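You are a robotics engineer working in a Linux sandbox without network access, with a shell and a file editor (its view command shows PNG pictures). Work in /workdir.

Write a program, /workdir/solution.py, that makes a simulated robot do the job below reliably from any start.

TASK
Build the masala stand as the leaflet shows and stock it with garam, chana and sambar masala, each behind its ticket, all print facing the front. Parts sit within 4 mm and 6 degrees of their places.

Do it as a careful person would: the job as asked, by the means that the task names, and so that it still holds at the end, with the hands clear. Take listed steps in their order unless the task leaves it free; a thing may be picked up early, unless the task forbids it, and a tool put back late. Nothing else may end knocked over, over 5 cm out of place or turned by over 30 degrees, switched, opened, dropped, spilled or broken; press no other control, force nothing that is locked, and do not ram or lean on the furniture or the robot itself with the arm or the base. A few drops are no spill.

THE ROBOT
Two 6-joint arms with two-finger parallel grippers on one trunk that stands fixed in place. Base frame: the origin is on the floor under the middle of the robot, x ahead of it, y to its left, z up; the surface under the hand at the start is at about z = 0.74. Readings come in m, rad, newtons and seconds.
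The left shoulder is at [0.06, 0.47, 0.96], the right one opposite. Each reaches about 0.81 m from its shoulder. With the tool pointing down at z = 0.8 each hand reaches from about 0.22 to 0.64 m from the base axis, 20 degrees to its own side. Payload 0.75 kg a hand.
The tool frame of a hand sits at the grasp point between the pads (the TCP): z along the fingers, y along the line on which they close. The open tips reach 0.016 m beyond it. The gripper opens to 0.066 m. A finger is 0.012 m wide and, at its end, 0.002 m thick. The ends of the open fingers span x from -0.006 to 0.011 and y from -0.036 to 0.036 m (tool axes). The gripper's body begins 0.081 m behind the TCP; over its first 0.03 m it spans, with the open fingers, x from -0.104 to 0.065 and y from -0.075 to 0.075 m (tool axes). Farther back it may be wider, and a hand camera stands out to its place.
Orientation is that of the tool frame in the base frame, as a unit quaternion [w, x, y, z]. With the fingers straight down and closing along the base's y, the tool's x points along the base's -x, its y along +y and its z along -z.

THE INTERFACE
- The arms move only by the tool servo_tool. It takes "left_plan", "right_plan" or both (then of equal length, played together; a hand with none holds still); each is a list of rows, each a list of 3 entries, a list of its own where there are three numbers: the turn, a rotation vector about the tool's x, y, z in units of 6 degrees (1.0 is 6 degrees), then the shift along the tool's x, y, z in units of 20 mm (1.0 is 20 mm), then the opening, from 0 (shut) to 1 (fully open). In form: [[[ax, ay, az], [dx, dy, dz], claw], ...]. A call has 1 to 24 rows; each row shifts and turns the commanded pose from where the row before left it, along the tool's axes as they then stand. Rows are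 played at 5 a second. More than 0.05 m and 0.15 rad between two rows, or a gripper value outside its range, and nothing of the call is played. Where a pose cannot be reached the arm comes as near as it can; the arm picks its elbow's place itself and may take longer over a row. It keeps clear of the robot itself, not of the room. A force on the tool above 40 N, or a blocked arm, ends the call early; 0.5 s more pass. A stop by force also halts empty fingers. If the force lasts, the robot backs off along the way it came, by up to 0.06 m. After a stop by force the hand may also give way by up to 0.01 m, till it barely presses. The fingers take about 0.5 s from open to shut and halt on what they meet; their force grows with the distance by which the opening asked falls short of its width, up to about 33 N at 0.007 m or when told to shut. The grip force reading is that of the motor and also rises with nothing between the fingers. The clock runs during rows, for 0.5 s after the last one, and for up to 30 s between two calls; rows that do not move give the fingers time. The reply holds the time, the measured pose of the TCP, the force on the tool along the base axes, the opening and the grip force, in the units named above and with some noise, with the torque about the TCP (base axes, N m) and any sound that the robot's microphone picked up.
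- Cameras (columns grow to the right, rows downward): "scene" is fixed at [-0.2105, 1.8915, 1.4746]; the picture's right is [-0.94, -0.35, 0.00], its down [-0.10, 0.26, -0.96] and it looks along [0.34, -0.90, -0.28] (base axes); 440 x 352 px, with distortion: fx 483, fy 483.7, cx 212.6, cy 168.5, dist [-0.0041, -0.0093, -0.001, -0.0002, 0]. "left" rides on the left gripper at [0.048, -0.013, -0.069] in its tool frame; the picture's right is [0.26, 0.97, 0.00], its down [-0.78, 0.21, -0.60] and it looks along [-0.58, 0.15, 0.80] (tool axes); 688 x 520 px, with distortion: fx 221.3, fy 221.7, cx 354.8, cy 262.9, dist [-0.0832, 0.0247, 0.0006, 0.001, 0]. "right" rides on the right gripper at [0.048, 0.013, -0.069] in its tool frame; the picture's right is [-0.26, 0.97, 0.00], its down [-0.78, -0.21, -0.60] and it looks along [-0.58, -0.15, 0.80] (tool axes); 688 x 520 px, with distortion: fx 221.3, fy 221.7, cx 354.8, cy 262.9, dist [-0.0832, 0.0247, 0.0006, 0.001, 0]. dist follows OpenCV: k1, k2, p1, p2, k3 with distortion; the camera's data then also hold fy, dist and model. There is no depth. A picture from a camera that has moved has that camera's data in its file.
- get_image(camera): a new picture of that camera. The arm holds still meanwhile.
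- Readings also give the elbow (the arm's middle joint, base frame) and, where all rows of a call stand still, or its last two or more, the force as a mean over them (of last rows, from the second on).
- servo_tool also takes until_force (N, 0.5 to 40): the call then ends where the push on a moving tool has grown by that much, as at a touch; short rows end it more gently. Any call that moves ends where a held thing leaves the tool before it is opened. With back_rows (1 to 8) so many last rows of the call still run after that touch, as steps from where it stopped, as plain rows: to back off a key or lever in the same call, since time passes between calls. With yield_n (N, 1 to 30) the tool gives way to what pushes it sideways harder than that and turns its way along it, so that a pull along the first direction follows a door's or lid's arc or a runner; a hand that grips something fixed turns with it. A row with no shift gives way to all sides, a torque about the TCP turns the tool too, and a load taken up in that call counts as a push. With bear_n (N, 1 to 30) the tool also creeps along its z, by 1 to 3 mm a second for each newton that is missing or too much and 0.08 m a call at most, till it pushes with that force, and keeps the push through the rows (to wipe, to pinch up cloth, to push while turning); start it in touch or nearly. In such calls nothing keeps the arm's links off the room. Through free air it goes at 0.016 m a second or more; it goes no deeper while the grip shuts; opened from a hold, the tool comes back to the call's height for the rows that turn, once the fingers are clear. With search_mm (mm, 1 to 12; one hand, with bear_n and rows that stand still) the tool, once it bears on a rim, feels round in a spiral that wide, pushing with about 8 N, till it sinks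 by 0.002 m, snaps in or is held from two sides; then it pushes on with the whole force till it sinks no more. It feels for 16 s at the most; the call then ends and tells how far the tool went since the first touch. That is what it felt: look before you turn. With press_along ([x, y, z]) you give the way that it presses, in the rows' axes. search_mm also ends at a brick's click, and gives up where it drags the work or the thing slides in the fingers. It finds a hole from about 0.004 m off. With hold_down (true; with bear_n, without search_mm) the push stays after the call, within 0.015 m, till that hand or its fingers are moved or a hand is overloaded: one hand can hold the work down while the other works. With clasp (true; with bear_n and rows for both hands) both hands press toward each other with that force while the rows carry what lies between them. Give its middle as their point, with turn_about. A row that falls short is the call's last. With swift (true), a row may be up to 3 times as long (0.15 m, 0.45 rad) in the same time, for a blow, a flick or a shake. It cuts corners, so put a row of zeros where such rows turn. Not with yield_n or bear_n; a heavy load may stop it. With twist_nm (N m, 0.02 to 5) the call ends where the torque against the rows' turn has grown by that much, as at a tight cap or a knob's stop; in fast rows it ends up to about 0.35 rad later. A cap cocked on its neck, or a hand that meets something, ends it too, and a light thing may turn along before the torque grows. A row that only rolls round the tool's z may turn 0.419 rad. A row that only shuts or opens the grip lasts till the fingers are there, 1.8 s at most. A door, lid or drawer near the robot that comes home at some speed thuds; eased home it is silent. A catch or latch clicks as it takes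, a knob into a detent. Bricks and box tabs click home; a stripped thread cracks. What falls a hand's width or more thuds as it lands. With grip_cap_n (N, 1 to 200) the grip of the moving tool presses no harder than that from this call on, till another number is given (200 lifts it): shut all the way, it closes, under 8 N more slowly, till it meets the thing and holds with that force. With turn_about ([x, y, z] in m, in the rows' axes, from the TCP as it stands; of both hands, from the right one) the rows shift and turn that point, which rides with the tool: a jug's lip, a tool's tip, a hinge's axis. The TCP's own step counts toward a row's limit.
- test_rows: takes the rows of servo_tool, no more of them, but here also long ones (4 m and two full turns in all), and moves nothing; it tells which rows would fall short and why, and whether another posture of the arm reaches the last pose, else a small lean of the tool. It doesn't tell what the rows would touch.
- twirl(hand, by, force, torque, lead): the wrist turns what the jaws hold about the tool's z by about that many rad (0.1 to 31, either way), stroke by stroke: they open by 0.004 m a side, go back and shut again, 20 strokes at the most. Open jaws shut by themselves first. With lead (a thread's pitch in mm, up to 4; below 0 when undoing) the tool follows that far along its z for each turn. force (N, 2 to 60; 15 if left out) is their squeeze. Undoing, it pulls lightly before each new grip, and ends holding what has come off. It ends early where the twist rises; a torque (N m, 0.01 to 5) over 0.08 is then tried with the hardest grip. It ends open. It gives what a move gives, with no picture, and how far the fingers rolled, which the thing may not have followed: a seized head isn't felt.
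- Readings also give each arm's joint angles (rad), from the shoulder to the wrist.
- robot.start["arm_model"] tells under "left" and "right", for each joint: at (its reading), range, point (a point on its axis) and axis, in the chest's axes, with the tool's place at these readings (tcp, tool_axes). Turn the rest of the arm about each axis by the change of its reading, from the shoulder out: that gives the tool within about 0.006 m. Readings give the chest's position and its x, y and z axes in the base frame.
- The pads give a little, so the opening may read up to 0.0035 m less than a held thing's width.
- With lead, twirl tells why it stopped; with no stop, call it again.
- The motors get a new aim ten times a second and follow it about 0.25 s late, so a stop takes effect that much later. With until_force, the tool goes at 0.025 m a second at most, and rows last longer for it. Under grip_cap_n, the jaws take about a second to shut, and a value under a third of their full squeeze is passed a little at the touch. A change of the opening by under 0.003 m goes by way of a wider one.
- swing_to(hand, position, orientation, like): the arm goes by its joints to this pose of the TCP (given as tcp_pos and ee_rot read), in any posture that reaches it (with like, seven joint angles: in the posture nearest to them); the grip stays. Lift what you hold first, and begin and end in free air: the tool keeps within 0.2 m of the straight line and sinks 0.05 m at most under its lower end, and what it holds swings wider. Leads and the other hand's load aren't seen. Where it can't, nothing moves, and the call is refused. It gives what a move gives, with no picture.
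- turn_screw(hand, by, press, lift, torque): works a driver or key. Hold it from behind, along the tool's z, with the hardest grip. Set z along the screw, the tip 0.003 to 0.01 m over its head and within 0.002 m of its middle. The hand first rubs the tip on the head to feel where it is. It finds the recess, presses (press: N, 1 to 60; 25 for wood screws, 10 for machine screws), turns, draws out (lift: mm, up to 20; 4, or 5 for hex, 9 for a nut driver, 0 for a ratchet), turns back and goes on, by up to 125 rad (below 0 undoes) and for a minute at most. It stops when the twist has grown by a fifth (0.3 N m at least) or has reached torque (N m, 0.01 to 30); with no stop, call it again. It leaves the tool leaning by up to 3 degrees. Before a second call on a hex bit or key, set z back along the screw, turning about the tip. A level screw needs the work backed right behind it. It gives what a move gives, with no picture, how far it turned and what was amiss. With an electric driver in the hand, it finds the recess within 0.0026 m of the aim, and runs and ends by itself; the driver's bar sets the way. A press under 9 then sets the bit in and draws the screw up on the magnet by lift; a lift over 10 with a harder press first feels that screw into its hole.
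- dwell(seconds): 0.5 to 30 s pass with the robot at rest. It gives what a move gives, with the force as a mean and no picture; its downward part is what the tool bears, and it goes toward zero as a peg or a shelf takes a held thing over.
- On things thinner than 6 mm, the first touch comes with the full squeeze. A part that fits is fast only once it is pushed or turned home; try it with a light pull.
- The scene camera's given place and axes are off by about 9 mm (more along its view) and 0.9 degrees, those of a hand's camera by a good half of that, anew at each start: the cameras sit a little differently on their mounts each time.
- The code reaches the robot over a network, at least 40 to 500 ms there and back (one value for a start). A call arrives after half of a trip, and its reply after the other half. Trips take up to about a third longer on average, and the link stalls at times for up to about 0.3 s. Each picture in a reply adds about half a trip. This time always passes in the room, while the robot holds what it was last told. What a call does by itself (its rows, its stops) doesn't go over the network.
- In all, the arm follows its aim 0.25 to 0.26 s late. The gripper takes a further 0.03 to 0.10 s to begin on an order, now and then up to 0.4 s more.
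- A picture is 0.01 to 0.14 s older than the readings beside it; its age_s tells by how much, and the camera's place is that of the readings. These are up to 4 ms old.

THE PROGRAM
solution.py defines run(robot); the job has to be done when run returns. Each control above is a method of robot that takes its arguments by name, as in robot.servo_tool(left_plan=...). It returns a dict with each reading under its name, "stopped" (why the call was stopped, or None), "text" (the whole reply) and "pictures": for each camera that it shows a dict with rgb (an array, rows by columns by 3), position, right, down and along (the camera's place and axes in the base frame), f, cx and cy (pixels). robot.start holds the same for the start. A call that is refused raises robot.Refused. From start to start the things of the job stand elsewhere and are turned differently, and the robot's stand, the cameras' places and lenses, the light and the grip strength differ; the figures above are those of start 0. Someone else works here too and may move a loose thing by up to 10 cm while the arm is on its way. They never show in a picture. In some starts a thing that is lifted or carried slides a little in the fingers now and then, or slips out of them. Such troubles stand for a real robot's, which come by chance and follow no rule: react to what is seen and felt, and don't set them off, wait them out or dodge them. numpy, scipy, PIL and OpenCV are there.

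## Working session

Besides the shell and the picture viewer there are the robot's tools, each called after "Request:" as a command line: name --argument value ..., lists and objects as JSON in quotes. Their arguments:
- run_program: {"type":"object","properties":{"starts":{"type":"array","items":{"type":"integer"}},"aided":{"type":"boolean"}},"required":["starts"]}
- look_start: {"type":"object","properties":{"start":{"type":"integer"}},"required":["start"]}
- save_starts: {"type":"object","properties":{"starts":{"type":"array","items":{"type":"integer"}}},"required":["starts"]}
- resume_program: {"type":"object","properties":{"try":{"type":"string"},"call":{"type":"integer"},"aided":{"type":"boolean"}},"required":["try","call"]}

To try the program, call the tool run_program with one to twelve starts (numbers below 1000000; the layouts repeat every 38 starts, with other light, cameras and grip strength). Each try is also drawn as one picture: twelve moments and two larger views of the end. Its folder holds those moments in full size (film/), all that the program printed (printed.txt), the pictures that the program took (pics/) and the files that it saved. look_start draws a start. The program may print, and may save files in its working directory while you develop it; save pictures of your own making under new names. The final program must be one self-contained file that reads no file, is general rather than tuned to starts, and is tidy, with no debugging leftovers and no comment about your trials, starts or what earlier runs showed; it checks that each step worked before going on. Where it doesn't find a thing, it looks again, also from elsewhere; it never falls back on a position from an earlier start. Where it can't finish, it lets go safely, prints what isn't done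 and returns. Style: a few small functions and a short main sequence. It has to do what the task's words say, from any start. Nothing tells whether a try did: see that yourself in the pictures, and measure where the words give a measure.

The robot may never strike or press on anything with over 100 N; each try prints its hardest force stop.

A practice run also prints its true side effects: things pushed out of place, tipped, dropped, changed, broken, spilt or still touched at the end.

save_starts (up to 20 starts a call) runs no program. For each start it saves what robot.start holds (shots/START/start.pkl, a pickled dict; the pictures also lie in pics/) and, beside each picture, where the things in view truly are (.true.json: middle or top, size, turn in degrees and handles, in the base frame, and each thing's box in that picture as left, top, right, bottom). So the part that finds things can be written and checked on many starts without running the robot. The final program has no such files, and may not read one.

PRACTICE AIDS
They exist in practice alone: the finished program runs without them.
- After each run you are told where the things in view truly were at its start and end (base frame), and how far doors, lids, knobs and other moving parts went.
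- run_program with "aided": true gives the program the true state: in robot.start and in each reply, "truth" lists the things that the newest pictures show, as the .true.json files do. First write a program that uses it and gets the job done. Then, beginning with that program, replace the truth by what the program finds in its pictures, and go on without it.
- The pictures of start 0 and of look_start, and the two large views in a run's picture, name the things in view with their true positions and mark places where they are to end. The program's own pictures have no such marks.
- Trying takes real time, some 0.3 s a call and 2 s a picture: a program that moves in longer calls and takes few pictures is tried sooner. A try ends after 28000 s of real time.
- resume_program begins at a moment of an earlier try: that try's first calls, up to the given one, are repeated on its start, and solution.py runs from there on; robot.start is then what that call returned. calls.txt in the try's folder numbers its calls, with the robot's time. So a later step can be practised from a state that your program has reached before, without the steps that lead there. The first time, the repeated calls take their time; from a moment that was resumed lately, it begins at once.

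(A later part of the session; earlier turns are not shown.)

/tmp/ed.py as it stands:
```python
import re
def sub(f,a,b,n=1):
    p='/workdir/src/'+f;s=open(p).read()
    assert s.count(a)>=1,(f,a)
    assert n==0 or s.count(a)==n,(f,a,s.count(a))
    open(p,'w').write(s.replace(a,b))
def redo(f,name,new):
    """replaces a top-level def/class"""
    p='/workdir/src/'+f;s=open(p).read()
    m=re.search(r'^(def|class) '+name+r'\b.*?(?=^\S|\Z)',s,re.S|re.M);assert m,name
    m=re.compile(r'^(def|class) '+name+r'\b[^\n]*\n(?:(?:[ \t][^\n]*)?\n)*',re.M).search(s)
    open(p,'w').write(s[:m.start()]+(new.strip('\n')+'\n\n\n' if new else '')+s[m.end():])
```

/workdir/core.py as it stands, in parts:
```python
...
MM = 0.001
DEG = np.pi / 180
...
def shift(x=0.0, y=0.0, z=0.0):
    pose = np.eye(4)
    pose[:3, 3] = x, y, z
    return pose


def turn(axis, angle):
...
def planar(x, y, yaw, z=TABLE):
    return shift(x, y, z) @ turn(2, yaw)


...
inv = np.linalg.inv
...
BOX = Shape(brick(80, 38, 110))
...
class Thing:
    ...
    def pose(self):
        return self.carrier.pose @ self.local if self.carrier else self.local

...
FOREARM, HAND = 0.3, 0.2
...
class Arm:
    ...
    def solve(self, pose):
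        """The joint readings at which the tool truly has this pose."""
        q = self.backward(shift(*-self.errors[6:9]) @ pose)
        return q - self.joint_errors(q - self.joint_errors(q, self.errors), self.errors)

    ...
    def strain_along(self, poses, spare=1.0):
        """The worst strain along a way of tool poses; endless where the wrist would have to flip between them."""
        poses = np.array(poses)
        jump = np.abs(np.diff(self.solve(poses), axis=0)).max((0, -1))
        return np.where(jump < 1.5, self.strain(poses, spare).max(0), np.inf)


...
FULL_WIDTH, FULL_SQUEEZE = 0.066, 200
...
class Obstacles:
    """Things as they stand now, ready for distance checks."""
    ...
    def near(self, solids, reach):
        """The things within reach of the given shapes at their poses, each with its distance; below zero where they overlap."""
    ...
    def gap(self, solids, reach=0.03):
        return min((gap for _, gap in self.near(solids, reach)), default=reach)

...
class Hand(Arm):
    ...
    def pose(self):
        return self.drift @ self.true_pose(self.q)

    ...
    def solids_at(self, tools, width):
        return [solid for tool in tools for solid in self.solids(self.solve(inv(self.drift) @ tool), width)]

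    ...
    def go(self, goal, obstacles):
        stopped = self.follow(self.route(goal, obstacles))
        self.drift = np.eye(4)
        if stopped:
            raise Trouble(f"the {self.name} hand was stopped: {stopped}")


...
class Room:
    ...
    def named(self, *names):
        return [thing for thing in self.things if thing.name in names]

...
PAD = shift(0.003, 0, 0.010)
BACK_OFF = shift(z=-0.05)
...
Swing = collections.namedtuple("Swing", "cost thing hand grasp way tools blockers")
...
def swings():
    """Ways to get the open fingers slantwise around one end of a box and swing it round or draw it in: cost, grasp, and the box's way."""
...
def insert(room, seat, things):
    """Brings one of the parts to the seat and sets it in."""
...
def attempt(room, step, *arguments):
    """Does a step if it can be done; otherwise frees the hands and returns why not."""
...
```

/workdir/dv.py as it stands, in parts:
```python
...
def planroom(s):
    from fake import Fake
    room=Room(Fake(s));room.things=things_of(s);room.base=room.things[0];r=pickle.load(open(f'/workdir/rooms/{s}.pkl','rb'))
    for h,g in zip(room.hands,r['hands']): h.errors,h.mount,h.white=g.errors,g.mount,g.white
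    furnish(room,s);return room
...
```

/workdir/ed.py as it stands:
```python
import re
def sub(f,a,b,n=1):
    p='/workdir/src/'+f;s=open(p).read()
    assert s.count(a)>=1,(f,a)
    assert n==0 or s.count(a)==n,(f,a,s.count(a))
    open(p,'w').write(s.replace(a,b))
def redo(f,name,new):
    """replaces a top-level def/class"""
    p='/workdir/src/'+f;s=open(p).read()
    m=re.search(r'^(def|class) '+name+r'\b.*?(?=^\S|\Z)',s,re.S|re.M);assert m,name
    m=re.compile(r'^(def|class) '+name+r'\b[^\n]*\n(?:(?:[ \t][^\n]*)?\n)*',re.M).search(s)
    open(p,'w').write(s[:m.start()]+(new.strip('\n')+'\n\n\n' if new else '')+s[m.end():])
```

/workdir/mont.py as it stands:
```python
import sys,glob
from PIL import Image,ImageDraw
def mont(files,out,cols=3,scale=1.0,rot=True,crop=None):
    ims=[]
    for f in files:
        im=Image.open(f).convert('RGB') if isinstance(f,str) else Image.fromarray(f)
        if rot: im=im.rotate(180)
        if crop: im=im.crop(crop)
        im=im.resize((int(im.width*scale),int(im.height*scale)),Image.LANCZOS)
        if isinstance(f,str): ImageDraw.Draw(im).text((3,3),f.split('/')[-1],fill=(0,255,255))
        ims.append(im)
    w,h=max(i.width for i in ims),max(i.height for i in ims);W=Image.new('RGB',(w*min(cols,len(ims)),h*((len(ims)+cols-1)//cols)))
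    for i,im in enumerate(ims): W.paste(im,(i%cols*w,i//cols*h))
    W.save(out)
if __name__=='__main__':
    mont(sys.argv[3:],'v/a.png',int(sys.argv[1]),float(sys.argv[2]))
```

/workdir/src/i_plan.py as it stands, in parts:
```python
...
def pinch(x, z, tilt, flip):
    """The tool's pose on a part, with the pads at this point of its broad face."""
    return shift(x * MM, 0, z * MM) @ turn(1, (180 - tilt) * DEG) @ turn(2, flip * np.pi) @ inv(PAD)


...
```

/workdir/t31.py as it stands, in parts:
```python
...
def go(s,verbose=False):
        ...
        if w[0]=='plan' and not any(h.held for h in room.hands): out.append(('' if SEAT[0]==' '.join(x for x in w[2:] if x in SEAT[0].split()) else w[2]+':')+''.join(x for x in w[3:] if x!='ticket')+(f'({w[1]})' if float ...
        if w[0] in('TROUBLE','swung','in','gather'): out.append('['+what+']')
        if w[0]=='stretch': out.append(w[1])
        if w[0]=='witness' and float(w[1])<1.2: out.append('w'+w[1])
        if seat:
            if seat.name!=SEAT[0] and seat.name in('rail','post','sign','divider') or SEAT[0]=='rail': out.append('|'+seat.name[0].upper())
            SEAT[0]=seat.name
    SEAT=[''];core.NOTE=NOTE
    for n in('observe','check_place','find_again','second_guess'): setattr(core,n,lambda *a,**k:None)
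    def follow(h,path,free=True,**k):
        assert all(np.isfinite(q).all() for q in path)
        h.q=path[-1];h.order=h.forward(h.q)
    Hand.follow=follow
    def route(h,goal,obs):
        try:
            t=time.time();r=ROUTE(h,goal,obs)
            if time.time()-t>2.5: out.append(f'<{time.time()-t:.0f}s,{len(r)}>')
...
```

View /workdir/v/a.png

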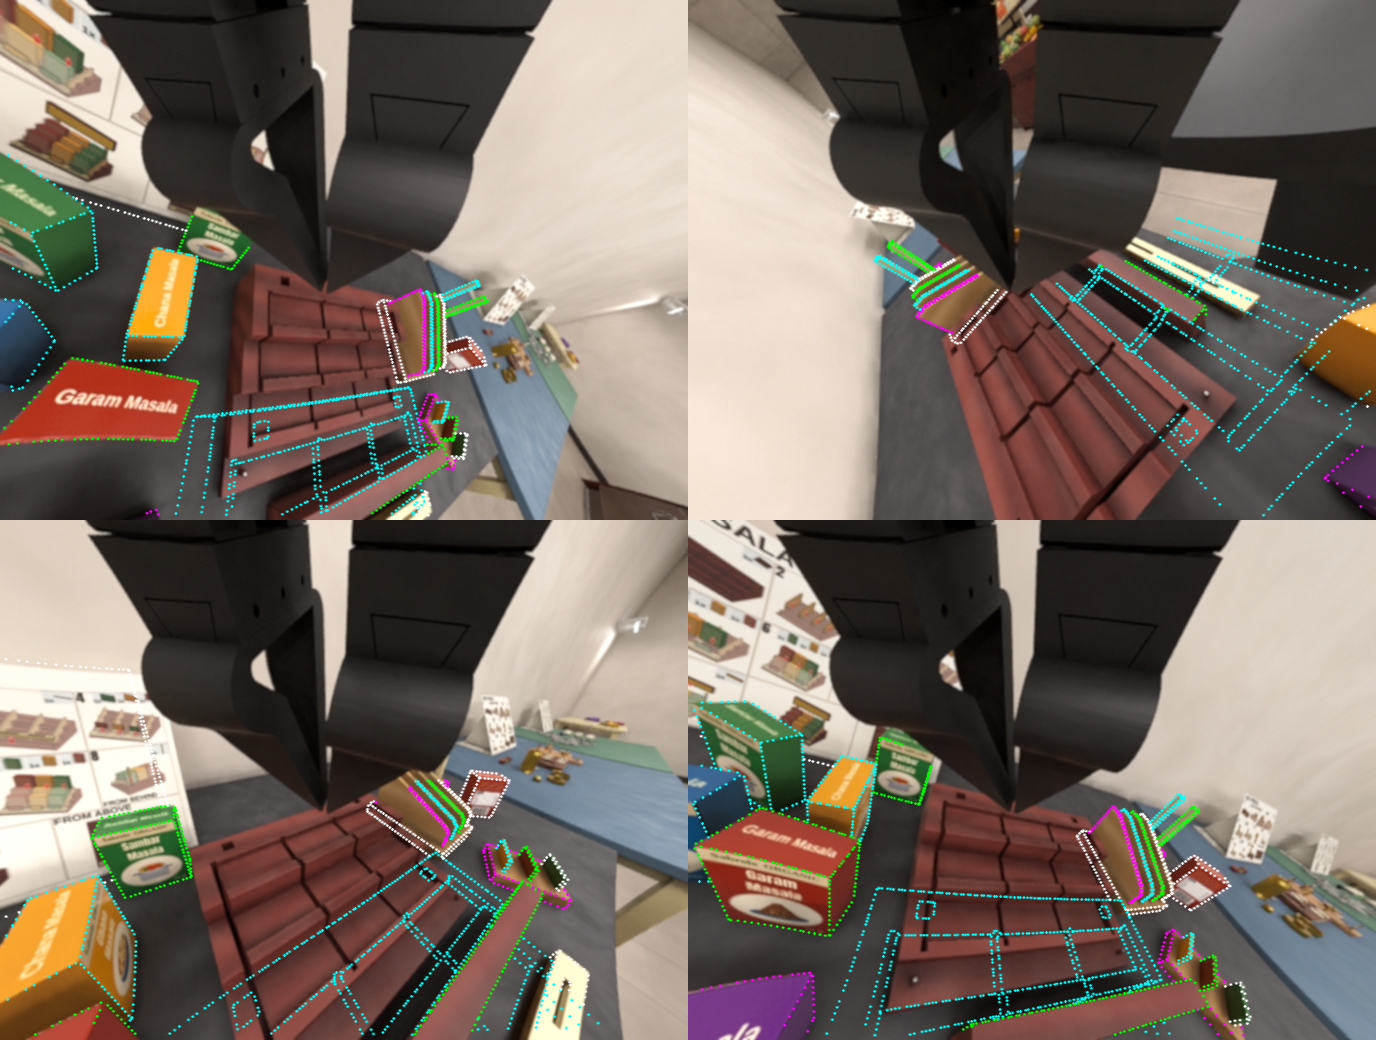

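```bash
cd /workdir; cat > /tmp/q.py <<'E'
import sys;sys.path.insert(0,'/workdir')
from dv import *
np.set_printoptions(precision=2)
room=planroom(36);room.base.local=planar(.391,-.061,-1.571)
box=max(room.named('sambar'),key=lambda t:t.pose[0,3]);hand=room.hands[0];print(hand.errors[:9])
around = Obstacles(room.fixtures + [other for other in room.things if other is not box])
for cost, grasp, way in swings():
    tools = box.pose @ np.array([grasp @ BACK_OFF, *(way @ grasp), way[-1] @ grasp @ BACK_OFF])
    W=np.linalg.norm((tools@shift(z=-HAND))[:,:3,3]-hand.shoulder,axis=1)
    if W.max()<.61 and (grasp@PAD)[2,3]>.09 and 6<cost<7 or W.max()<.6 and cost<6:
        d={}
        for t,g in around.near(hand.solids_at(tools, FULL_WIDTH),.003): d[t.name]=min(d.get(t.name,9),round(g*1e3))
        print(round(cost,2),round(np.degrees(np.arccos(-grasp[2,2]))),int(grasp[2,0]>0),(W*1e3).round()[[1,3,5]],hand.solve(tools)[[1,3,5]][:,[2,3,4]].ravel(),round(Obstacles([box]).gap(hand.solids_at(tools[:2], FULL_WIDTH))*1e3,1),d)
E
python /tmp/q.py | head -40 | cut -c1-200
```

```text
[ 0.01  0.   -0.01  0.01  0.01 -0.    0.    0.    0.  ]
5.08 80 1 [599. 540. 507.] [ 0.51 -1.64  0.78  1.14 -2.35  0.6   1.36 -3.12  0.58] 6.1 {'other': -26, 'chana': -19, 'sambar': -26, 'table': -3, 'garam': -20}
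5.08 80 0 [598. 540. 507.] [ 0.51 -1.63  0.78  1.14 -2.34  0.59  1.36 -3.12  0.57] 6.2 {'other': -21, 'chana': -19, 'sambar': -21, 'garam': -20}
5.58 80 1 [599. 548. 523.] [ 0.51 -1.64  0.78  1.08 -2.34  0.57  1.26  3.12  0.52] 6.1 {'other': -26, 'chana': -18, 'sambar': -26, 'table': -3, 'garam': -25}
5.58 80 0 [598. 548. 523.] [ 0.51 -1.63  0.78  1.08 -2.32  0.56  1.26  3.12  0.51] 6.2 {'other': -20, 'chana': -19, 'sambar': -21, 'garam': -20}
6.08 60 1 [609. 573. 557.] [ 0.2  -0.91  0.87  0.86 -1.11  0.38  1.01 -0.25  0.06] 4.3 {'chana': -12, 'sambar': -19, 'other': -21, 'garam': -4}
6.08 70 1 [600. 562. 544.] [ 0.46 -1.31  0.76  0.97 -1.84  0.4   1.11 -3.06  0.2 ] 6.0 {'chana': -15, 'sambar': -19, 'other': -21, 'garam': -4}
6.08 70 0 [601. 563. 546.] [ 0.44 -1.29  0.76  0.96 -1.8   0.39  1.1  -3.05  0.19] 6.3 {'chana': -18, 'sambar': -18, 'other': -10, 'garam': -2}
6.08 80 1 [599. 558. 540.] [ 0.51 -1.64  0.78  1.   -2.27  0.55  1.14 -3.1   0.46] 6.1 {'other': -24, 'chana': -19, 'sambar': -26, 'table': -3, 'garam': -17}
6.08 80 0 [598. 558. 540.] [ 0.51 -1.63  0.78  1.   -2.26  0.54  1.14 -3.1   0.45] 6.2 {'other': -18, 'chana': -19, 'sambar': -21, 'garam': -16}
5.55 60 1 [598. 546. 531.] [ 0.53 -1.05  0.61  1.09 -1.84  0.13  1.2   1.81  0.29] 3.3 {'other': -19, 'chana': -19, 'sambar': -19, 'garam': -20}
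5.55 60 0 [599. 549. 533.] [ 0.49 -1.02  0.62  1.07 -1.71  0.13  1.19  1.76  0.28] 3.4 {'chana': -19, 'sambar': -19, 'other': -8, 'garam': -18}
5.55 70 1 [590. 537. 522.] [ 0.65 -1.53  0.58  1.16 -2.69  0.34  1.26  2.36  0.46] 3.4 {'other': -35, 'chana': -19, 'sambar': -32, 'table': -14, 'garam': -34}
5.55 70 0 [591. 538. 523.] [ 0.64 -1.51  0.58  1.16 -2.67  0.32  1.25  2.35  0.45] 3.6 {'other': -32, 'chana': -19, 'sambar': -32, 'garam': -32}
5.55 80 1 [590. 536. 522.] [ 0.66 -1.89  0.66  1.17 -2.85  0.57  1.26  2.57  0.68] 3.6 {'table': -20, 'other': -39, 'chana': -19, 'sambar': -25, 'garam': -27}
5.55 80 0 [589. 535. 521.] [ 0.66 -1.89  0.66  1.17 -2.85  0.56  1.27  2.57  0.67] 3.9 {'other': -39, 'chana': -19, 'sambar': -25, 'garam': -28}
5.75 60 1 [596. 545. 529.] [ 0.56 -1.03  0.62  1.11 -1.64  0.13  1.21  1.72  0.28] 3.3 {'other': -19, 'chana': -18, 'sambar': -19, 'garam': -20}
5.75 60 0 [598. 547. 532.] [ 0.52 -1.    0.63  1.09 -1.5   0.13  1.2   1.66  0.28] 3.4 {'chana': -19, 'sambar': -19, 'other': 1, 'garam': -18}
5.75 70 1 [587. 534. 519.] [ 0.7  -1.52  0.58  1.19 -2.66  0.31  1.28  2.33  0.44] 3.4 {'other': -21, 'chana': -19, 'sambar': -21, 'garam': -21}
5.75 70 0 [588. 535. 520.] [ 0.68 -1.49  0.58  1.18 -2.63  0.3   1.27  2.31  0.43] 3.6 {'other': -15, 'chana': -19, 'sambar': -19, 'garam': -18}
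5.75 80 1 [586. 531. 517.] [ 0.71 -1.89  0.66  1.2  -2.84  0.55  1.29  2.56  0.66] 3.6 {'table': -20, 'other': -33, 'chana': -19, 'sambar': -25, 'garam': -28}
5.75 80 0 [585. 531. 517.] [ 0.72 -1.88  0.65  1.2  -2.84  0.54  1.3   2.55  0.65] 3.9 {'other': -33, 'chana': -19, 'sambar': -30, 'garam': -33}
5.95 60 1 [595. 543. 528.] [ 0.58 -1.01  0.63  1.12 -1.41  0.13  1.22  1.61  0.28] 3.3 {'other': -19, 'chana': -12, 'sambar': -21, 'garam': -20}
5.95 60 0 [597. 546. 531.] [ 0.54 -0.97  0.64  1.09 -1.27  0.13  1.21  1.54  0.28] 3.4 {'sambar': -14, 'chana': -19, 'garam': -2}
5.95 70 1 [585. 531. 516.] [ 0.73 -1.49  0.58  1.2  -2.61  0.29  1.3   2.28  0.42] 3.4 {'other': -19, 'chana': -15, 'sambar': -18, 'garam': -20}
5.95 70 0 [586. 532. 518.] [ 0.71 -1.46  0.58  1.19 -2.59  0.28  1.29  2.26  0.41] 3.6 {'chana': -19, 'sambar': -19, 'other': 0, 'garam': -18}
5.95 80 1 [582. 527. 513.] [ 0.76 -1.87  0.65  1.23 -2.83  0.53  1.32  2.54  0.64] 3.6 {'other': -27, 'chana': -19, 'sambar': -26, 'table': -3, 'garam': -26}
5.95 80 0 [582. 527. 513.] [ 0.76 -1.86  0.65  1.23 -2.82  0.52  1.32  2.53  0.63] 3.9 {'other': -21, 'chana': -19, 'sambar': -21, 'garam': -21}
6.45 60 1 [595. 552. 547.] [ 0.58 -1.01  0.63  1.05 -1.16  0.13  1.09  1.37  0.29] 3.3 {'other': -19, 'chana': -11, 'sambar': -21, 'garam': -21}
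6.45 60 0 [597. 555. 549.] [ 0.54 -0.97  0.64  1.03 -1.03  0.14  1.07  1.31  0.3 ] 3.4 {'sambar': -14, 'chana': -18, 'garam': -2}
6.45 70 1 [585. 540. 535.] [ 0.73 -1.49  0.58  1.14 -2.58  0.26  1.17  2.14  0.39] 3.4 {'other': -19, 'chana': -15, 'sambar': -18, 'garam': -20}
6.45 70 0 [586. 541. 536.] [ 0.71 -1.46  0.58  1.13 -2.55  0.24  1.16  2.11  0.38] 3.6 {'chana': -19, 'sambar': -19, 'garam': -14}
6.45 80 1 [582. 536. 532.] [ 0.76 -1.87  0.65  1.17 -2.83  0.5   1.2   2.46  0.59] 3.6 {'other': -26, 'chana': -19, 'sambar': -26, 'table': -3, 'garam': -26}
6.45 80 0 [582. 536. 532.] [ 0.76 -1.86  0.65  1.17 -2.82  0.49  1.2   2.45  0.58] 3.9 {'other': -20, 'chana': -19, 'sambar': -21, 'garam': -21}
6.95 60 1 [595. 564. 565.] [ 0.58 -1.01  0.63  0.95 -0.91  0.17  0.94  1.12  0.29] 3.3 {'other': -21, 'chana': -21, 'sambar': -21, 'garam': -18}
6.95 60 0 [597. 567. 567.] [ 0.54 -0.97  0.64  0.92 -0.82  0.18  0.91  1.06  0.3 ] 3.4 {'sambar': -14, 'chana': -19}
6.95 70 1 [585. 552. 553.] [ 0.73 -1.49  0.58  1.05 -2.43  0.23  1.04  2.04  0.33] 3.4 {'other': -17, 'chana': -17, 'sambar': -18, 'garam': -17}
6.95 70 0 [586. 553. 554.] [ 0.71 -1.46  0.58  1.04 -2.38  0.21  1.03  2.    0.32] 3.6 {'chana': -18, 'sambar': -19, 'garam': -2}
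6.95 80 1 [582. 548. 549.] [ 0.76 -1.87  0.65  1.08 -2.77  0.46  1.07  2.46  0.51] 3.6 {'other': -24, 'chana': -26, 'sambar': -26, 'table': -3, 'garam': -23}
6.95 80 0 [582. 548. 549.] [ 0.76 -1.86  0.65  1.08 -2.76  0.44  1.07  2.44  0.5 ] 3.9 {'other': -19, 'chana': -21, 'sambar': -21, 'garam': -18}
```

```bash
cd /workdir; python - <<'E'
from ed import *
redo('i_plan.py','swings','''
@functools.cache
def swings():
    """Ways to get the open fingers slantwise around one end of a box and swing it round or draw it in: cost, grasp, and the box's way."""
    found = []
    for slant, end, side in itertools.product((15, 25, 33, 40, 46), (0, np.pi), (1, -1)):
        hook, angle, full = 12 - slant / 8, -side * slant * DEG, max(slant, 28)
        width = 2 * BOX.high[1] / np.cos(angle) + hook * MM * abs(np.tan(angle))
        corner = turn(2, end) @ shift(BOX.high[0], side * BOX.high[1]) @ turn(2, angle) @ shift(y=-side * width / 2)
        for cost, pivot, degrees, draw in ((0, -0.04, full, 0.02), (0.5, -0.04, full, 0), (1, 0, full, 0), (2, -0.04, 15, 0.06), (3, -0.04, 18, 0.015)):
            middle = turn(2, end) @ shift(pivot)
            way = [shift(*corner[:3, 0] * draw * part) @ middle @ turn(2, -side * degrees * DEG * part) @ inv(middle) for part in np.linspace(0, 1, 5)]
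            found += [(cost + slant / 8 + z / 100, corner @ pinch(6 - hook, z, -tilt, flip), np.array(way))
                      for z, tilt, flip in itertools.product((55, 75, 95), (40, 50, 56, 62, 70, 80), (0, 1))]
    return found
''')
E
sh build.sh; export OMP_NUM_THREADS=1; (timeout 550 python t31.py 36 2 3 > o1.txt 2>&1 & timeout 550 python t31.py 20 17 0 5 >o2.txt 2>&1; wait); cat o1.txt o2.txt | cut -c1-400
```

```text
36 0.701 r r 0.577 l 0.567 [gather] (inf) [TROUBLE STUCK no way is found to bring the sambar] |D r r [TROUBLE the divider rack came along] r [TROUBLE the divider rack came along] r [TROUBLE the divider rack came along] r [TROUBLE the divider rack came along] r [TROUBLE the divider rack came along] [TROUBLE STUCK the divider rack came along] r [TROUBLE the divider rack came along] r [TROUBLE the di
2 0.685 l r l 0.555 |D r rl rl rl |R rl |S r w0.61 r w0.67 rl w0.73 l l w0.97 l l l w1.03 l w1.05 l (inf) [swung] (inf) [swung] lrl w1.09 rl w1.02 |P r w0.63 rl w0.04 |S l 41s
3 0.687 r l 0.547 |D r r r [TROUBLE the divider rack came along] r [TROUBLE the divider rack came along] r [TROUBLE the divider rack came along] r [TROUBLE the divider rack came along] r [TROUBLE the divider rack came along] [TROUBLE STUCK the divider rack came along] r [TROUBLE the divider rack came along] r [TROUBLE the divider rack came along] r [TROUBLE the divider rack came along] r [TROUBLE 
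20 0.815 r r 0.555 |D r r r r [TROUBLE the divider rack came along] r [TROUBLE the divider rack came along] r [TROUBLE the divider rack came along] r [TROUBLE the divider rack came along] r [TROUBLE the divider rack came along] [TROUBLE STUCK the divider rack came along] 0.555 r [TROUBLE the divider rack came along] r [TROUBLE the divider rack came along] r [TROUBLE the divider rack came along] r 
17 0.754 r l 0.581 |D rlr(13.0) rlr(12.8) [TROUBLE the divider rack came along] rlr(12.8) [TROUBLE the divider rack came along] rlr(12.8) [TROUBLE the divider rack came along] rlr(12.8) [TROUBLE the divider rack came along] rlr(12.8) [TROUBLE the divider rack came along] [TROUBLE STUCK the divider rack came along] rl [TROUBLE the divider rack came along] rl [TROUBLE the divider rack came along] rl
0 0.721 r l r 0.554 |D r r rl [TROUBLE the divider rack came along] rl [TROUBLE the divider rack came along] rl [TROUBLE the divider rack came along] rl [TROUBLE the divider rack came along] rl [TROUBLE the divider rack came along] [TROUBLE STUCK the divider rack came along] r [TROUBLE the divider rack came along] r [TROUBLE the divider rack came along] r [TROUBLE the divider rack came along] r [T
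5 0.734 l r 0.566 |D r r rl [TROUBLE the divider rack came along] rl [TROUBLE the divider rack came along] rl [TROUBLE the divider rack came along] rl [TROUBLE the divider rack came along] rl [TROUBLE the divider rack came along] [TROUBLE STUCK the divider rack came along] rl [TROUBLE the divider rack came along] rl [TROUBLE the divider rack came along] rl [TROUBLE the divider rack came along] rl 
```

```bash
cd /workdir; grep -h -B0 -E "^ *[0-9]+ rack |DROP" runs/031_*/printed.txt | awk '$2=="rack"{r=$3"/"$4} $3=="DROP"{if(r)printf "%s:%s ", $4,r; r=""}'; echo; sed -i "s/for n in('observe',/for n in('came_along','observe',/" t31.py;  cat > /tmp/q.py <<'E'
import sys;sys.path.insert(0,'/workdir')
import t31
from dv import *
import core
def prep(room):
    attempt(room,place_base);box=max(room.named('sambar'),key=lambda t:t.pose[0,3]);options=[]
    for (cost, grasp, way), hand in itertools.product(swings(), room.hands):
        tools = box.pose @ np.array([grasp @ BACK_OFF, *(way @ grasp), way[-1] @ grasp @ BACK_OFF])
        options.append(Swing(cost + hand.strain_along(tools, 0.3), box, hand, grasp, way, tools, []))
    around = Obstacles(room.fixtures + [other for other in room.things if other is not box])
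    n=0
    for o in sorted(options,key=lambda o:o.cost):
        if np.isfinite(o.cost):
            d={}
            for t,g in around.near(o.hand.solids_at(o.tools, FULL_WIDTH)+[(BOX, shift(z=0.01) @ pose) for pose in box.pose @ o.way[1:]],.003): d[t.name]=min(d.get(t.name,9),round(g*1e3))
            n+=1
            if n<25: print(round(o.cost,1),o.hand.name,round(np.degrees(np.arccos(-o.grasp[2,2]))),(o.grasp@PAD)[:3,3]*1e3,round(Obstacles([box]).gap(o.hand.solids_at(o.tools[:2], FULL_WIDTH))*1e3,1),d)
    raise KeyError
t31.prepare=prep
t31.go(36)
E
python /tmp/q.py
```

```text
chana:0.65/0.33 post?:0.94/0.42 sambar:0.43/0.36 chana:0.61/0.34 divider?:0.91/0.42 post?:0.74/0.51 sambar:0.83/0.63 chana:0.59/0.38 divider?:0.93/0.35 post?:0.72/0.32 sambar:0.81/0.65 chana:0.66/0.18 divider?:0.91/0.50 post?:0.93/0.24 sambar:0.32/0.42 chana:0.84/0.22 divider?:0.93/0.42 post?:0.77/0.31 sambar:0.64/0.56 chana:0.59/0.36 divider?:0.73/0.32 post?:0.52/0.27 sambar:0.48/0.25 chana:0.66/0.41 divider?:0.89/0.31 post?:0.92/0.40 sambar:0.46/0.41 chana:0.65/0.37 divider?:0.83/0.15 post?:0.61/0.27 sambar:0.92/0.56 
9.9 left 70 [-17.8  -2.1  95. ] 1.0 {'other': -19, 'chana': -19, 'sambar': -18, 'garam': -10}
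10.0 left 62 [-17.8  -2.1  95. ] 0.8 {'other': -21, 'chana': -17, 'sambar': -18, 'garam': 2}
10.0 left 70 [-17.8  -2.1  95. ] 1.1 {'chana': -19, 'sambar': -16, 'other': -19, 'garam': -2}
10.0 left 62 [-17.8  -2.1  95. ] 0.9 {'sambar': -12, 'chana': -16, 'other': -17}
36 0.701 r r 0.577 l 0.567 FAILED 14s
```

```bash
cd /workdir; cat > /tmp/q.py <<'E'
import sys;sys.path.insert(0,'/workdir')
from dv import *
np.set_printoptions(precision=2)
room=planroom(36);room.base.local=planar(.391,-.061,-1.571)
box=max(room.named('sambar'),key=lambda t:t.pose[0,3]);hand=room.hands[0]
around = Obstacles(room.fixtures + [other for other in room.things if other is not box])
for cost, grasp, way in swings():
    tools = box.pose @ np.array([grasp @ BACK_OFF, *(way @ grasp), way[-1] @ grasp @ BACK_OFF])
    W=np.linalg.norm((tools@shift(z=-HAND))[:,:3,3]-hand.shoulder,axis=1);t=round(np.degrees(np.arccos(-grasp[2,2])))
    if W.max()<.606 and (grasp@PAD)[2,3]>.09 and cost>7.5 and t<65:
        d={}
        for o,g in around.near(hand.solids_at(tools, FULL_WIDTH),.003): d[o.name]=min(d.get(o.name,9),round(g*1e3))
        print(round(cost,2),t,int(grasp[2,0]>0),(W*1e3).round()[[1,5]],hand.solve(tools)[[0,1,5,6]][:,[2,3,4,5]].ravel(),hand.strain_along(tools,.3),round(Obstacles([box]).gap(hand.solids_at(tools[:2], FULL_WIDTH))*1e3,1),d)
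E
python /tmp/q.py | head -40 | cut -c1-220
```

```text
7.95 56 1 [601. 516.] [ 0.92 -1.02  0.63 -1.82  0.46 -0.82  0.7  -2.09  1.31 -1.44  0.26 -1.53  1.53 -1.62  0.28 -1.32] inf 3.3 {'other': -19, 'chana': -15, 'sambar': -19}
7.95 56 0 [603. 519.] [ 0.89 -1.    0.63  1.28  0.38 -0.78  0.74  0.99  1.29 -1.37  0.26  1.54  1.51 -1.56  0.28  1.75] inf 3.4 {'chana': -14, 'sambar': -16, 'other': -14}
7.95 62 1 [592. 506.] [ 1.01 -1.32  0.59 -1.52  0.62 -1.1   0.61 -1.81  1.36 -2.    0.31 -0.97  1.6  -2.13  0.37 -0.81] inf 3.3 {'other': -19, 'chana': -17, 'sambar': -21, 'garam': 3}
7.95 62 0 [594. 508.] [ 1.   -1.3   0.59  1.59  0.59 -1.07  0.62  1.29  1.35 -1.95  0.3   2.12  1.59 -2.09  0.36  2.29] inf 3.5 {'sambar': -18, 'chana': -16, 'other': -17}
8.95 56 1 [601. 549.] [ 0.92 -1.02  0.63 -1.82  0.46 -0.82  0.7  -2.09  1.07 -0.9   0.21 -2.15  1.35 -1.28  0.18 -1.75] inf 3.3 {'other': -20, 'chana': -10, 'sambar': -19}
8.95 56 0 [603. 552.] [ 0.89 -1.    0.63  1.28  0.38 -0.78  0.74  0.99  1.05 -0.82  0.23  0.92  1.33 -1.18  0.19  1.3 ] inf 3.4 {'chana': -7, 'sambar': -13}
8.95 62 1 [592. 539.] [ 1.01 -1.32  0.59 -1.52  0.62 -1.1   0.61 -1.81  1.15 -1.77  0.18 -1.27  1.43 -2.15  0.23 -0.87] inf 3.3 {'other': -19, 'chana': -13, 'sambar': -21}
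8.95 62 0 [594. 541.] [ 1.   -1.3   0.59  1.59  0.59 -1.07  0.62  1.29  1.13 -1.67  0.18  1.77  1.41 -2.09  0.22  2.21] inf 3.5 {'sambar': -17, 'chana': -12, 'other': -7}
7.7 50 1 [603. 601.] [ 0.89 -0.71  0.59 -2.2   0.39 -0.54  0.73 -2.42  0.44  0.62  0.77  2.27  0.89  0.77  0.66  2.07] inf 0.8 {'other': -16, 'chana': -19, 'sambar': -13, 'garam': -10}
7.7 56 1 [592. 590.] [ 1.02 -1.03  0.48 -1.87  0.63 -0.81  0.55 -2.15  0.65  0.87  0.62  2.01  1.01  1.05  0.57  1.78] inf 0.8 {'other': -18, 'chana': -22, 'sambar': -15, 'garam': -18}
7.7 56 0 [594. 593.] [ 1.   -1.    0.49  1.23  0.59 -0.77  0.57  0.95  0.61  0.84  0.63 -1.09  0.99  1.03  0.58 -1.33] inf 0.8 {'chana': -19, 'sambar': -8}
7.7 62 1 [582. 582.] [ 1.12 -1.43  0.45 -1.47  0.76 -1.15  0.46 -1.8   0.76  1.17  0.55  1.72  1.1   1.38  0.55  1.46] inf 0.8 {'other': -19, 'chana': -18, 'sambar': -18, 'garam': -19}
7.7 62 0 [585. 584.] [ 1.1  -1.39  0.45  1.63  0.73 -1.11  0.47  1.29  0.74  1.14  0.55 -1.38  1.09  1.35  0.55 -1.65] inf 0.9 {'sambar': -12, 'chana': -19}
8.7 50 1 [603. 522.] [ 0.89 -0.71  0.59 -2.2   0.39 -0.54  0.73 -2.42  1.26 -0.62  0.21 -2.43  1.48 -0.79  0.18 -2.26] inf 0.8 {'other': -18, 'chana': -13, 'sambar': -13}
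8.7 56 1 [592. 510.] [ 1.02 -1.03  0.48 -1.87  0.63 -0.81  0.55 -2.15  1.34 -1.57  0.13 -1.48  1.57 -1.93  0.15 -1.11] inf 0.8 {'other': -20, 'chana': -15, 'sambar': -15}
8.7 56 0 [594. 513.] [ 1.   -1.    0.49  1.23  0.59 -0.77  0.57  0.95  1.32 -1.43  0.13  1.52  1.55 -1.81  0.14  1.91] inf 0.8 {'chana': -14, 'sambar': -8, 'other': -17}
8.7 62 1 [582. 499.] [ 1.12 -1.43  0.45 -1.47  0.76 -1.15  0.46 -1.8   1.4  -2.42  0.22 -0.63  1.64 -2.55  0.29 -0.49] 1.277350623609064 0.8 {'other': -21, 'chana': -17, 'sambar': -18, 'garam': 2}
8.7 62 0 [585. 502.] [ 1.1  -1.39  0.45  1.63  0.73 -1.11  0.47  1.29  1.39 -2.37  0.21  2.45  1.63 -2.51  0.27  2.61] 1.3153139915097902 0.9 {'sambar': -12, 'chana': -16, 'other': -17}
9.7 50 1 [603. 560.] [ 0.89 -0.71  0.59 -2.2   0.39 -0.54  0.73 -2.42  0.98 -0.16  0.31 -2.96  1.25 -0.22  0.24 -2.9 ] inf 0.8 {'other': -23, 'chana': -2, 'sambar': -13, 'garam': -1}
9.7 56 1 [592. 548.] [ 1.02 -1.03  0.48 -1.87  0.63 -0.81  0.55 -2.15  1.08 -0.39  0.13 -2.72  1.36 -0.95  0.06 -2.16] inf 0.8 {'other': -22, 'chana': -8, 'sambar': -15, 'garam': -1}
9.7 56 0 [594. 551.] [ 1.   -1.    0.49  1.23  0.59 -0.77  0.57  0.95  1.06 -0.34  0.15  0.36  1.34 -0.75  0.07  0.78] inf 0.8 {'chana': -14, 'sambar': -8}
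9.7 62 1 [582. 537.] [ 1.12 -1.43  0.45 -1.47  0.76 -1.15  0.46 -1.8   1.16 -2.32  0.06 -0.8   1.44 -2.76  0.15 -0.35] inf 0.8 {'other': -19, 'chana': -13, 'sambar': -18, 'garam': -1}
9.7 62 0 [585. 540.] [ 1.1  -1.39  0.45  1.63  0.73 -1.11  0.47  1.29  1.14 -2.1   0.05  2.12  1.43 -2.72  0.14  2.75] inf 0.9 {'sambar': -12, 'chana': -15, 'other': -7, 'garam': -1}
```

```bash
cd /workdir && ls && wc -l src/*.py && cat build.sh && cat drive_full.py && cat devrun.py | head -120
```

```text
M0.pkl
__pycache__
an6.py
an9.py
ba0.py
base5.pkl
base5b.pkl
base5c.pkl
build.sh
c5.npy
cal.py
cal15r.pkl
changes.py
core.py
core_030.py
dev.py
devrun.py
dig.sh
drive_full.py
dv.py
ed.py
f0.txt
f1.txt
fake.py
fing.pkl
fing0.py
fing1.py
fitbase.py
kin.py
lay.py
lines.sh
mont.py
mounts.pkl
o1.txt
o2.txt
pics
redo.py
replay.py
rooms
runs
shots
shp.py
solution.py
src
src_028
src_029
src_030b
src_031
start0
t1.py
t10.py
t11.py
t12.py
t13.py
t14.py
t15.py
t16.py
t17.py
t18.py
t19.py
t2.py
t20.py
t21.py
t22.py
t23.py
t24.py
t25.py
t26.py
t27.py
t28.py
t29.py
t3.py
t30.py
t31.py
t31_all.txt
t32.py
t33.py
t34.py
t35.py
t36.py
t37.py
t38.py
t39.py
t4.py
t40.py
t41.py
t42.py
t43.py
t44.py
t5.py
t6.py
t7.py
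t8.py
t9.py
tab.py
v
vis.py
    94 src/a_geometry.py
   138 src/b_shapes.py
    83 src/c_arm.py
   171 src/d_view.py
   122 src/e_fit.py
   147 src/f_find.py
   135 src/f_trace.py
   195 src/g_hand.py
   223 src/h_room.py
   177 src/i_plan.py
   189 src/j_stand.py
   312 src/k_act.py
   117 src/l_seat.py
   123 src/m_job.py
     6 src/y_dev.py
  2232 total
cat /workdir/src/[a-y]_*.py > /workdir/core.py
import sys; sys.path.insert(0,'/workdir')
import core
from devrun import *
def run(robot):
    robot=Rec(robot)
    core.NOTE=lambda what,room=None,**k: watch(room)
    try:
        core.run(robot);print('DONE')
        robot.get_image(camera='scene');print(true_rel(robot,''))
    except Exception: traceback.print_exc(file=sys.stdout)
    robot.save()
    print(' '*2500)
"""dev wrapper: records every call, so that runs can be replayed offline"""
import pickle,time,numpy as np,traceback
np.set_printoptions(precision=1,suppress=True,linewidth=200)
class Rec:
    def __init__(s,robot): s._r=robot;s.start=robot.start;s.Refused=robot.Refused;s.log=[('start',{},robot.start)]
    def __getattr__(s,n):
        def call(**k):
            r=getattr(s._r,n)(**k);s.log.append((n,k,{a:b for a,b in r.items() if a!='pictures'}))
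            if r.get('stopped') or heard(r): print(len(s.log)-1,'!!',r.get('stopped'),heard(r),flush=True)
            return r
        return call
    def truth(s): return next(r['truth'] for n,k,r in s.log[::-1] if r.get('truth'))
    def save(s,name='calls.pkl'): pickle.dump(s.log,open(name,'wb'))
def dump(room,name,**more):
    rs=[h.robot for h in room.hands]
    for h in room.hands: h.robot=None
    for v in more.get('views',[]):
        for k in('edge_distance','hsv','smooth'): v.__dict__.pop(k,None)
    pickle.dump(dict(room=room,**more),open(name,'wb'))
    for h,r in zip(room.hands,rs): h.robot=r
def against(room,truth):
    """errors against truth after removing the planar gauge"""
    P=np.array([t['centre'][:2] for t in truth]);A=np.array([t.pose[:2,3] for t in room.things]);Q=A[np.linalg.norm(P[:,None]-A,axis=2).argmin(1)]
    p,q=P-P.mean(0),Q-Q.mean(0);a=np.arctan2((q[:,0]*p[:,1]-q[:,1]*p[:,0]).sum(),(p*q).sum());R=np.array([[np.cos(a),-np.sin(a)],[np.sin(a),np.cos(a)]])
    return 'gauge %s %.1f mrad, worst %.1f mm'%((P.mean(0)-Q.mean(0))*1e3,a*1e3,np.linalg.norm(q@R.T-p,axis=1).max()*1e3)
def load(path,robot):
    d=pickle.load(open('/workdir/runs/'+path,'rb'))
    for h in d['room'].hands: h.robot=robot
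    return d
import core,cv2,os
from core import MM,DEG
def fmt(e): return ' '.join(f'{x:.1f}' for x in e[:3]*1e3)+' | '+' '.join(f'{x:.1f}' for x in e[3:]/DEG)
def watch(room,pics=True):
    """prints notes, saves overlays"""
    import dv;n=[0];t0=time.time();known=[]
    def NOTE(what,views=(),hits=None,error=None,chain=None,seat=None,before=None,thing=None,fit=None,views_all=None,bias=None,**k):
        robot=room.hands[0].robot;s=f'{len(robot.log)-1:3d} {what}'
        if what=='slid':
            if np.abs(before-thing.local).max()<1e-4: return
            s+=f' {thing.name} {fit:.2f} '+fmt(core.to_vector(core.inv(thing.pivot)@core.inv(before)@thing.local@thing.pivot))
        if seat:
            TRUEWORD[0]=seat.name.split()[-1];s=f'{len(robot.log)-1:3d} ==== {seat.name} {seat.local[:2,3]*1e3} t={time.time()-t0:.0f}';keep(room,f'k{len(robot.log)-1}')
        if views_all is not None and what!='surveyed':
            for k,view in enumerate(views_all): cv2.imwrite(f'r{len(robot.log)-1:04d}_{k}.jpg',dv.overlay(view,room.things,1,False,6)[::-1,::-1,::-1])
        if views: n[0]+=1;s=f'{len(robot.log)-1:3d} o{n[0]}'
        for view in views:
            if pics: cv2.imwrite(f'o{n[0]:03d}{view.arm.name[0]}.jpg',dv.overlay(view,room.things,1,False,6)[::-1,::-1,::-1])
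            d=core.to_vector(core.inv(view.arm.true_pose(view.q))@view.arm.pose)*1e3
            s+=f' {view.arm.name[0]} d{np.linalg.norm(d[:3]):.0f}/{np.linalg.norm(d[3:]):.0f}'
        if hits: s+=' '+' '.join(f'{t.name[:4]}{"*"*(t.carrier in room.hands)}:{core.share(h):.2f}/{len(h)}' for t,h in hits.items() if t.carrier in room.hands or t.name=='base' and len(h)>20 or len(h)>40 and core.share(h)<.45)
        if error is not None: s+=' '+fmt(error)
        if bias is not None: s+=' b '+fmt(np.r_[bias,0,0,0]).split('|')[0]
        if what=='surveyed' or what.startswith('stretch'): keep(room,f'k{len(robot.log)-1}')
        if chain: s+=' '+' '.join(f'({(g@core.PAD)[0,3]*1e3:.0f},{(g@core.PAD)[2,3]*1e3:.0f},{np.degrees(np.arccos(-g[2,2])):.0f},cam{"up" if g[2,0]>0 else "dn"})' for h,g in chain)
        if error is not None: s+=' '+' '.join(f'{h.name[0]}:w{h.width*1e3:.1f} F'+','.join(f'{x:.0f}' for x in h.force) for h in room.hands if h.held or h.opening==0)
        if what.split()[0] in('hover','left','stuck') and robot.log[-1][2].get('truth'): s+='  TRUE '+true_rel(robot,TRUEWORD[0])
        if what.startswith('TROUBLE'): s+=' || '+' '.join(str(r['stopped'])+str(heard(r)) for _,_,r in robot.log[-3:] if r.get('stopped') or heard(r))
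        print(s,flush=True)
    core.NOTE=NOTE
TRUEWORD=['divider']
def resume_survey(s,robot):
    import dv;d=dv.redone.__wrapped__(s) if hasattr(dv.redone,'__wrapped__') else dv.redone(s);room=d['room'];dv.furnish(room,s)
    for h in room.hands: h.robot=robot;h.drift=np.eye(4)
    return room
def keep(room,name):
    passes,room.passes=room.passes,{}
    saved=[(h.robot,h.reply,h.view) for h in room.hands]
    for h in room.hands:
        h.robot=None;h.reply=None;h.view=None
    names={id(v):k for k,v in vars(core).items() if isinstance(v,core.Shape)}
    class P(pickle.Pickler):
        def persistent_id(s,o): return names.get(id(o)) if isinstance(o,core.Shape) else None
    P(open(name+'.pkl','wb')).dump(room);room.passes=passes
    for h,r in zip(room.hands,saved): h.robot,h.reply,h.view=r
def fetch(path,robot):
    class U(pickle.Unpickler):
        def persistent_load(s,k): return getattr(core,k)
    room=U(open('/workdir/runs/'+path+'.pkl','rb')).load()
    for h in room.hands: h.robot=robot
    for t in room.things: t.__dict__.setdefault('homes',[])
    for st in room.steps:
        for seat in st: seat.__dict__.setdefault('aside',0)
    return room
def heard(r): return [l for l in r['text'].split('\n') if any(w in l for w in('went','sound','click','thud','hear','micro'))]
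def true_rel(robot,name,near=None):
    """true poses of things with this word in their name, in the true base's frame (mm)"""
    T=robot.truth();b=next((t for t in T if 'stand base' in t['name']),None)
    if b is None: return 'no base in truth'
    B=core.inv(core.planar(*b['centre'][:2],b['yaw']*DEG));out=[]
    for t in T:
        p=core.apply(B,t['centre'])*1e3
        if name in t['name'] and abs(p[0])<170 and abs(p[1])<135: out.append(f"{t['name'].split()[-1]}({p[0]:.0f},{p[1]:.0f}) foot {t['foot_top_z'][0]*1e3-740:.0f} top {t['foot_top_z'][1]*1e3-740:.0f} yaw {(t['yaw']-b['yaw']+180)%360-180:.0f} tilt {t['tilt']}")
    return '; '.join(out)
```

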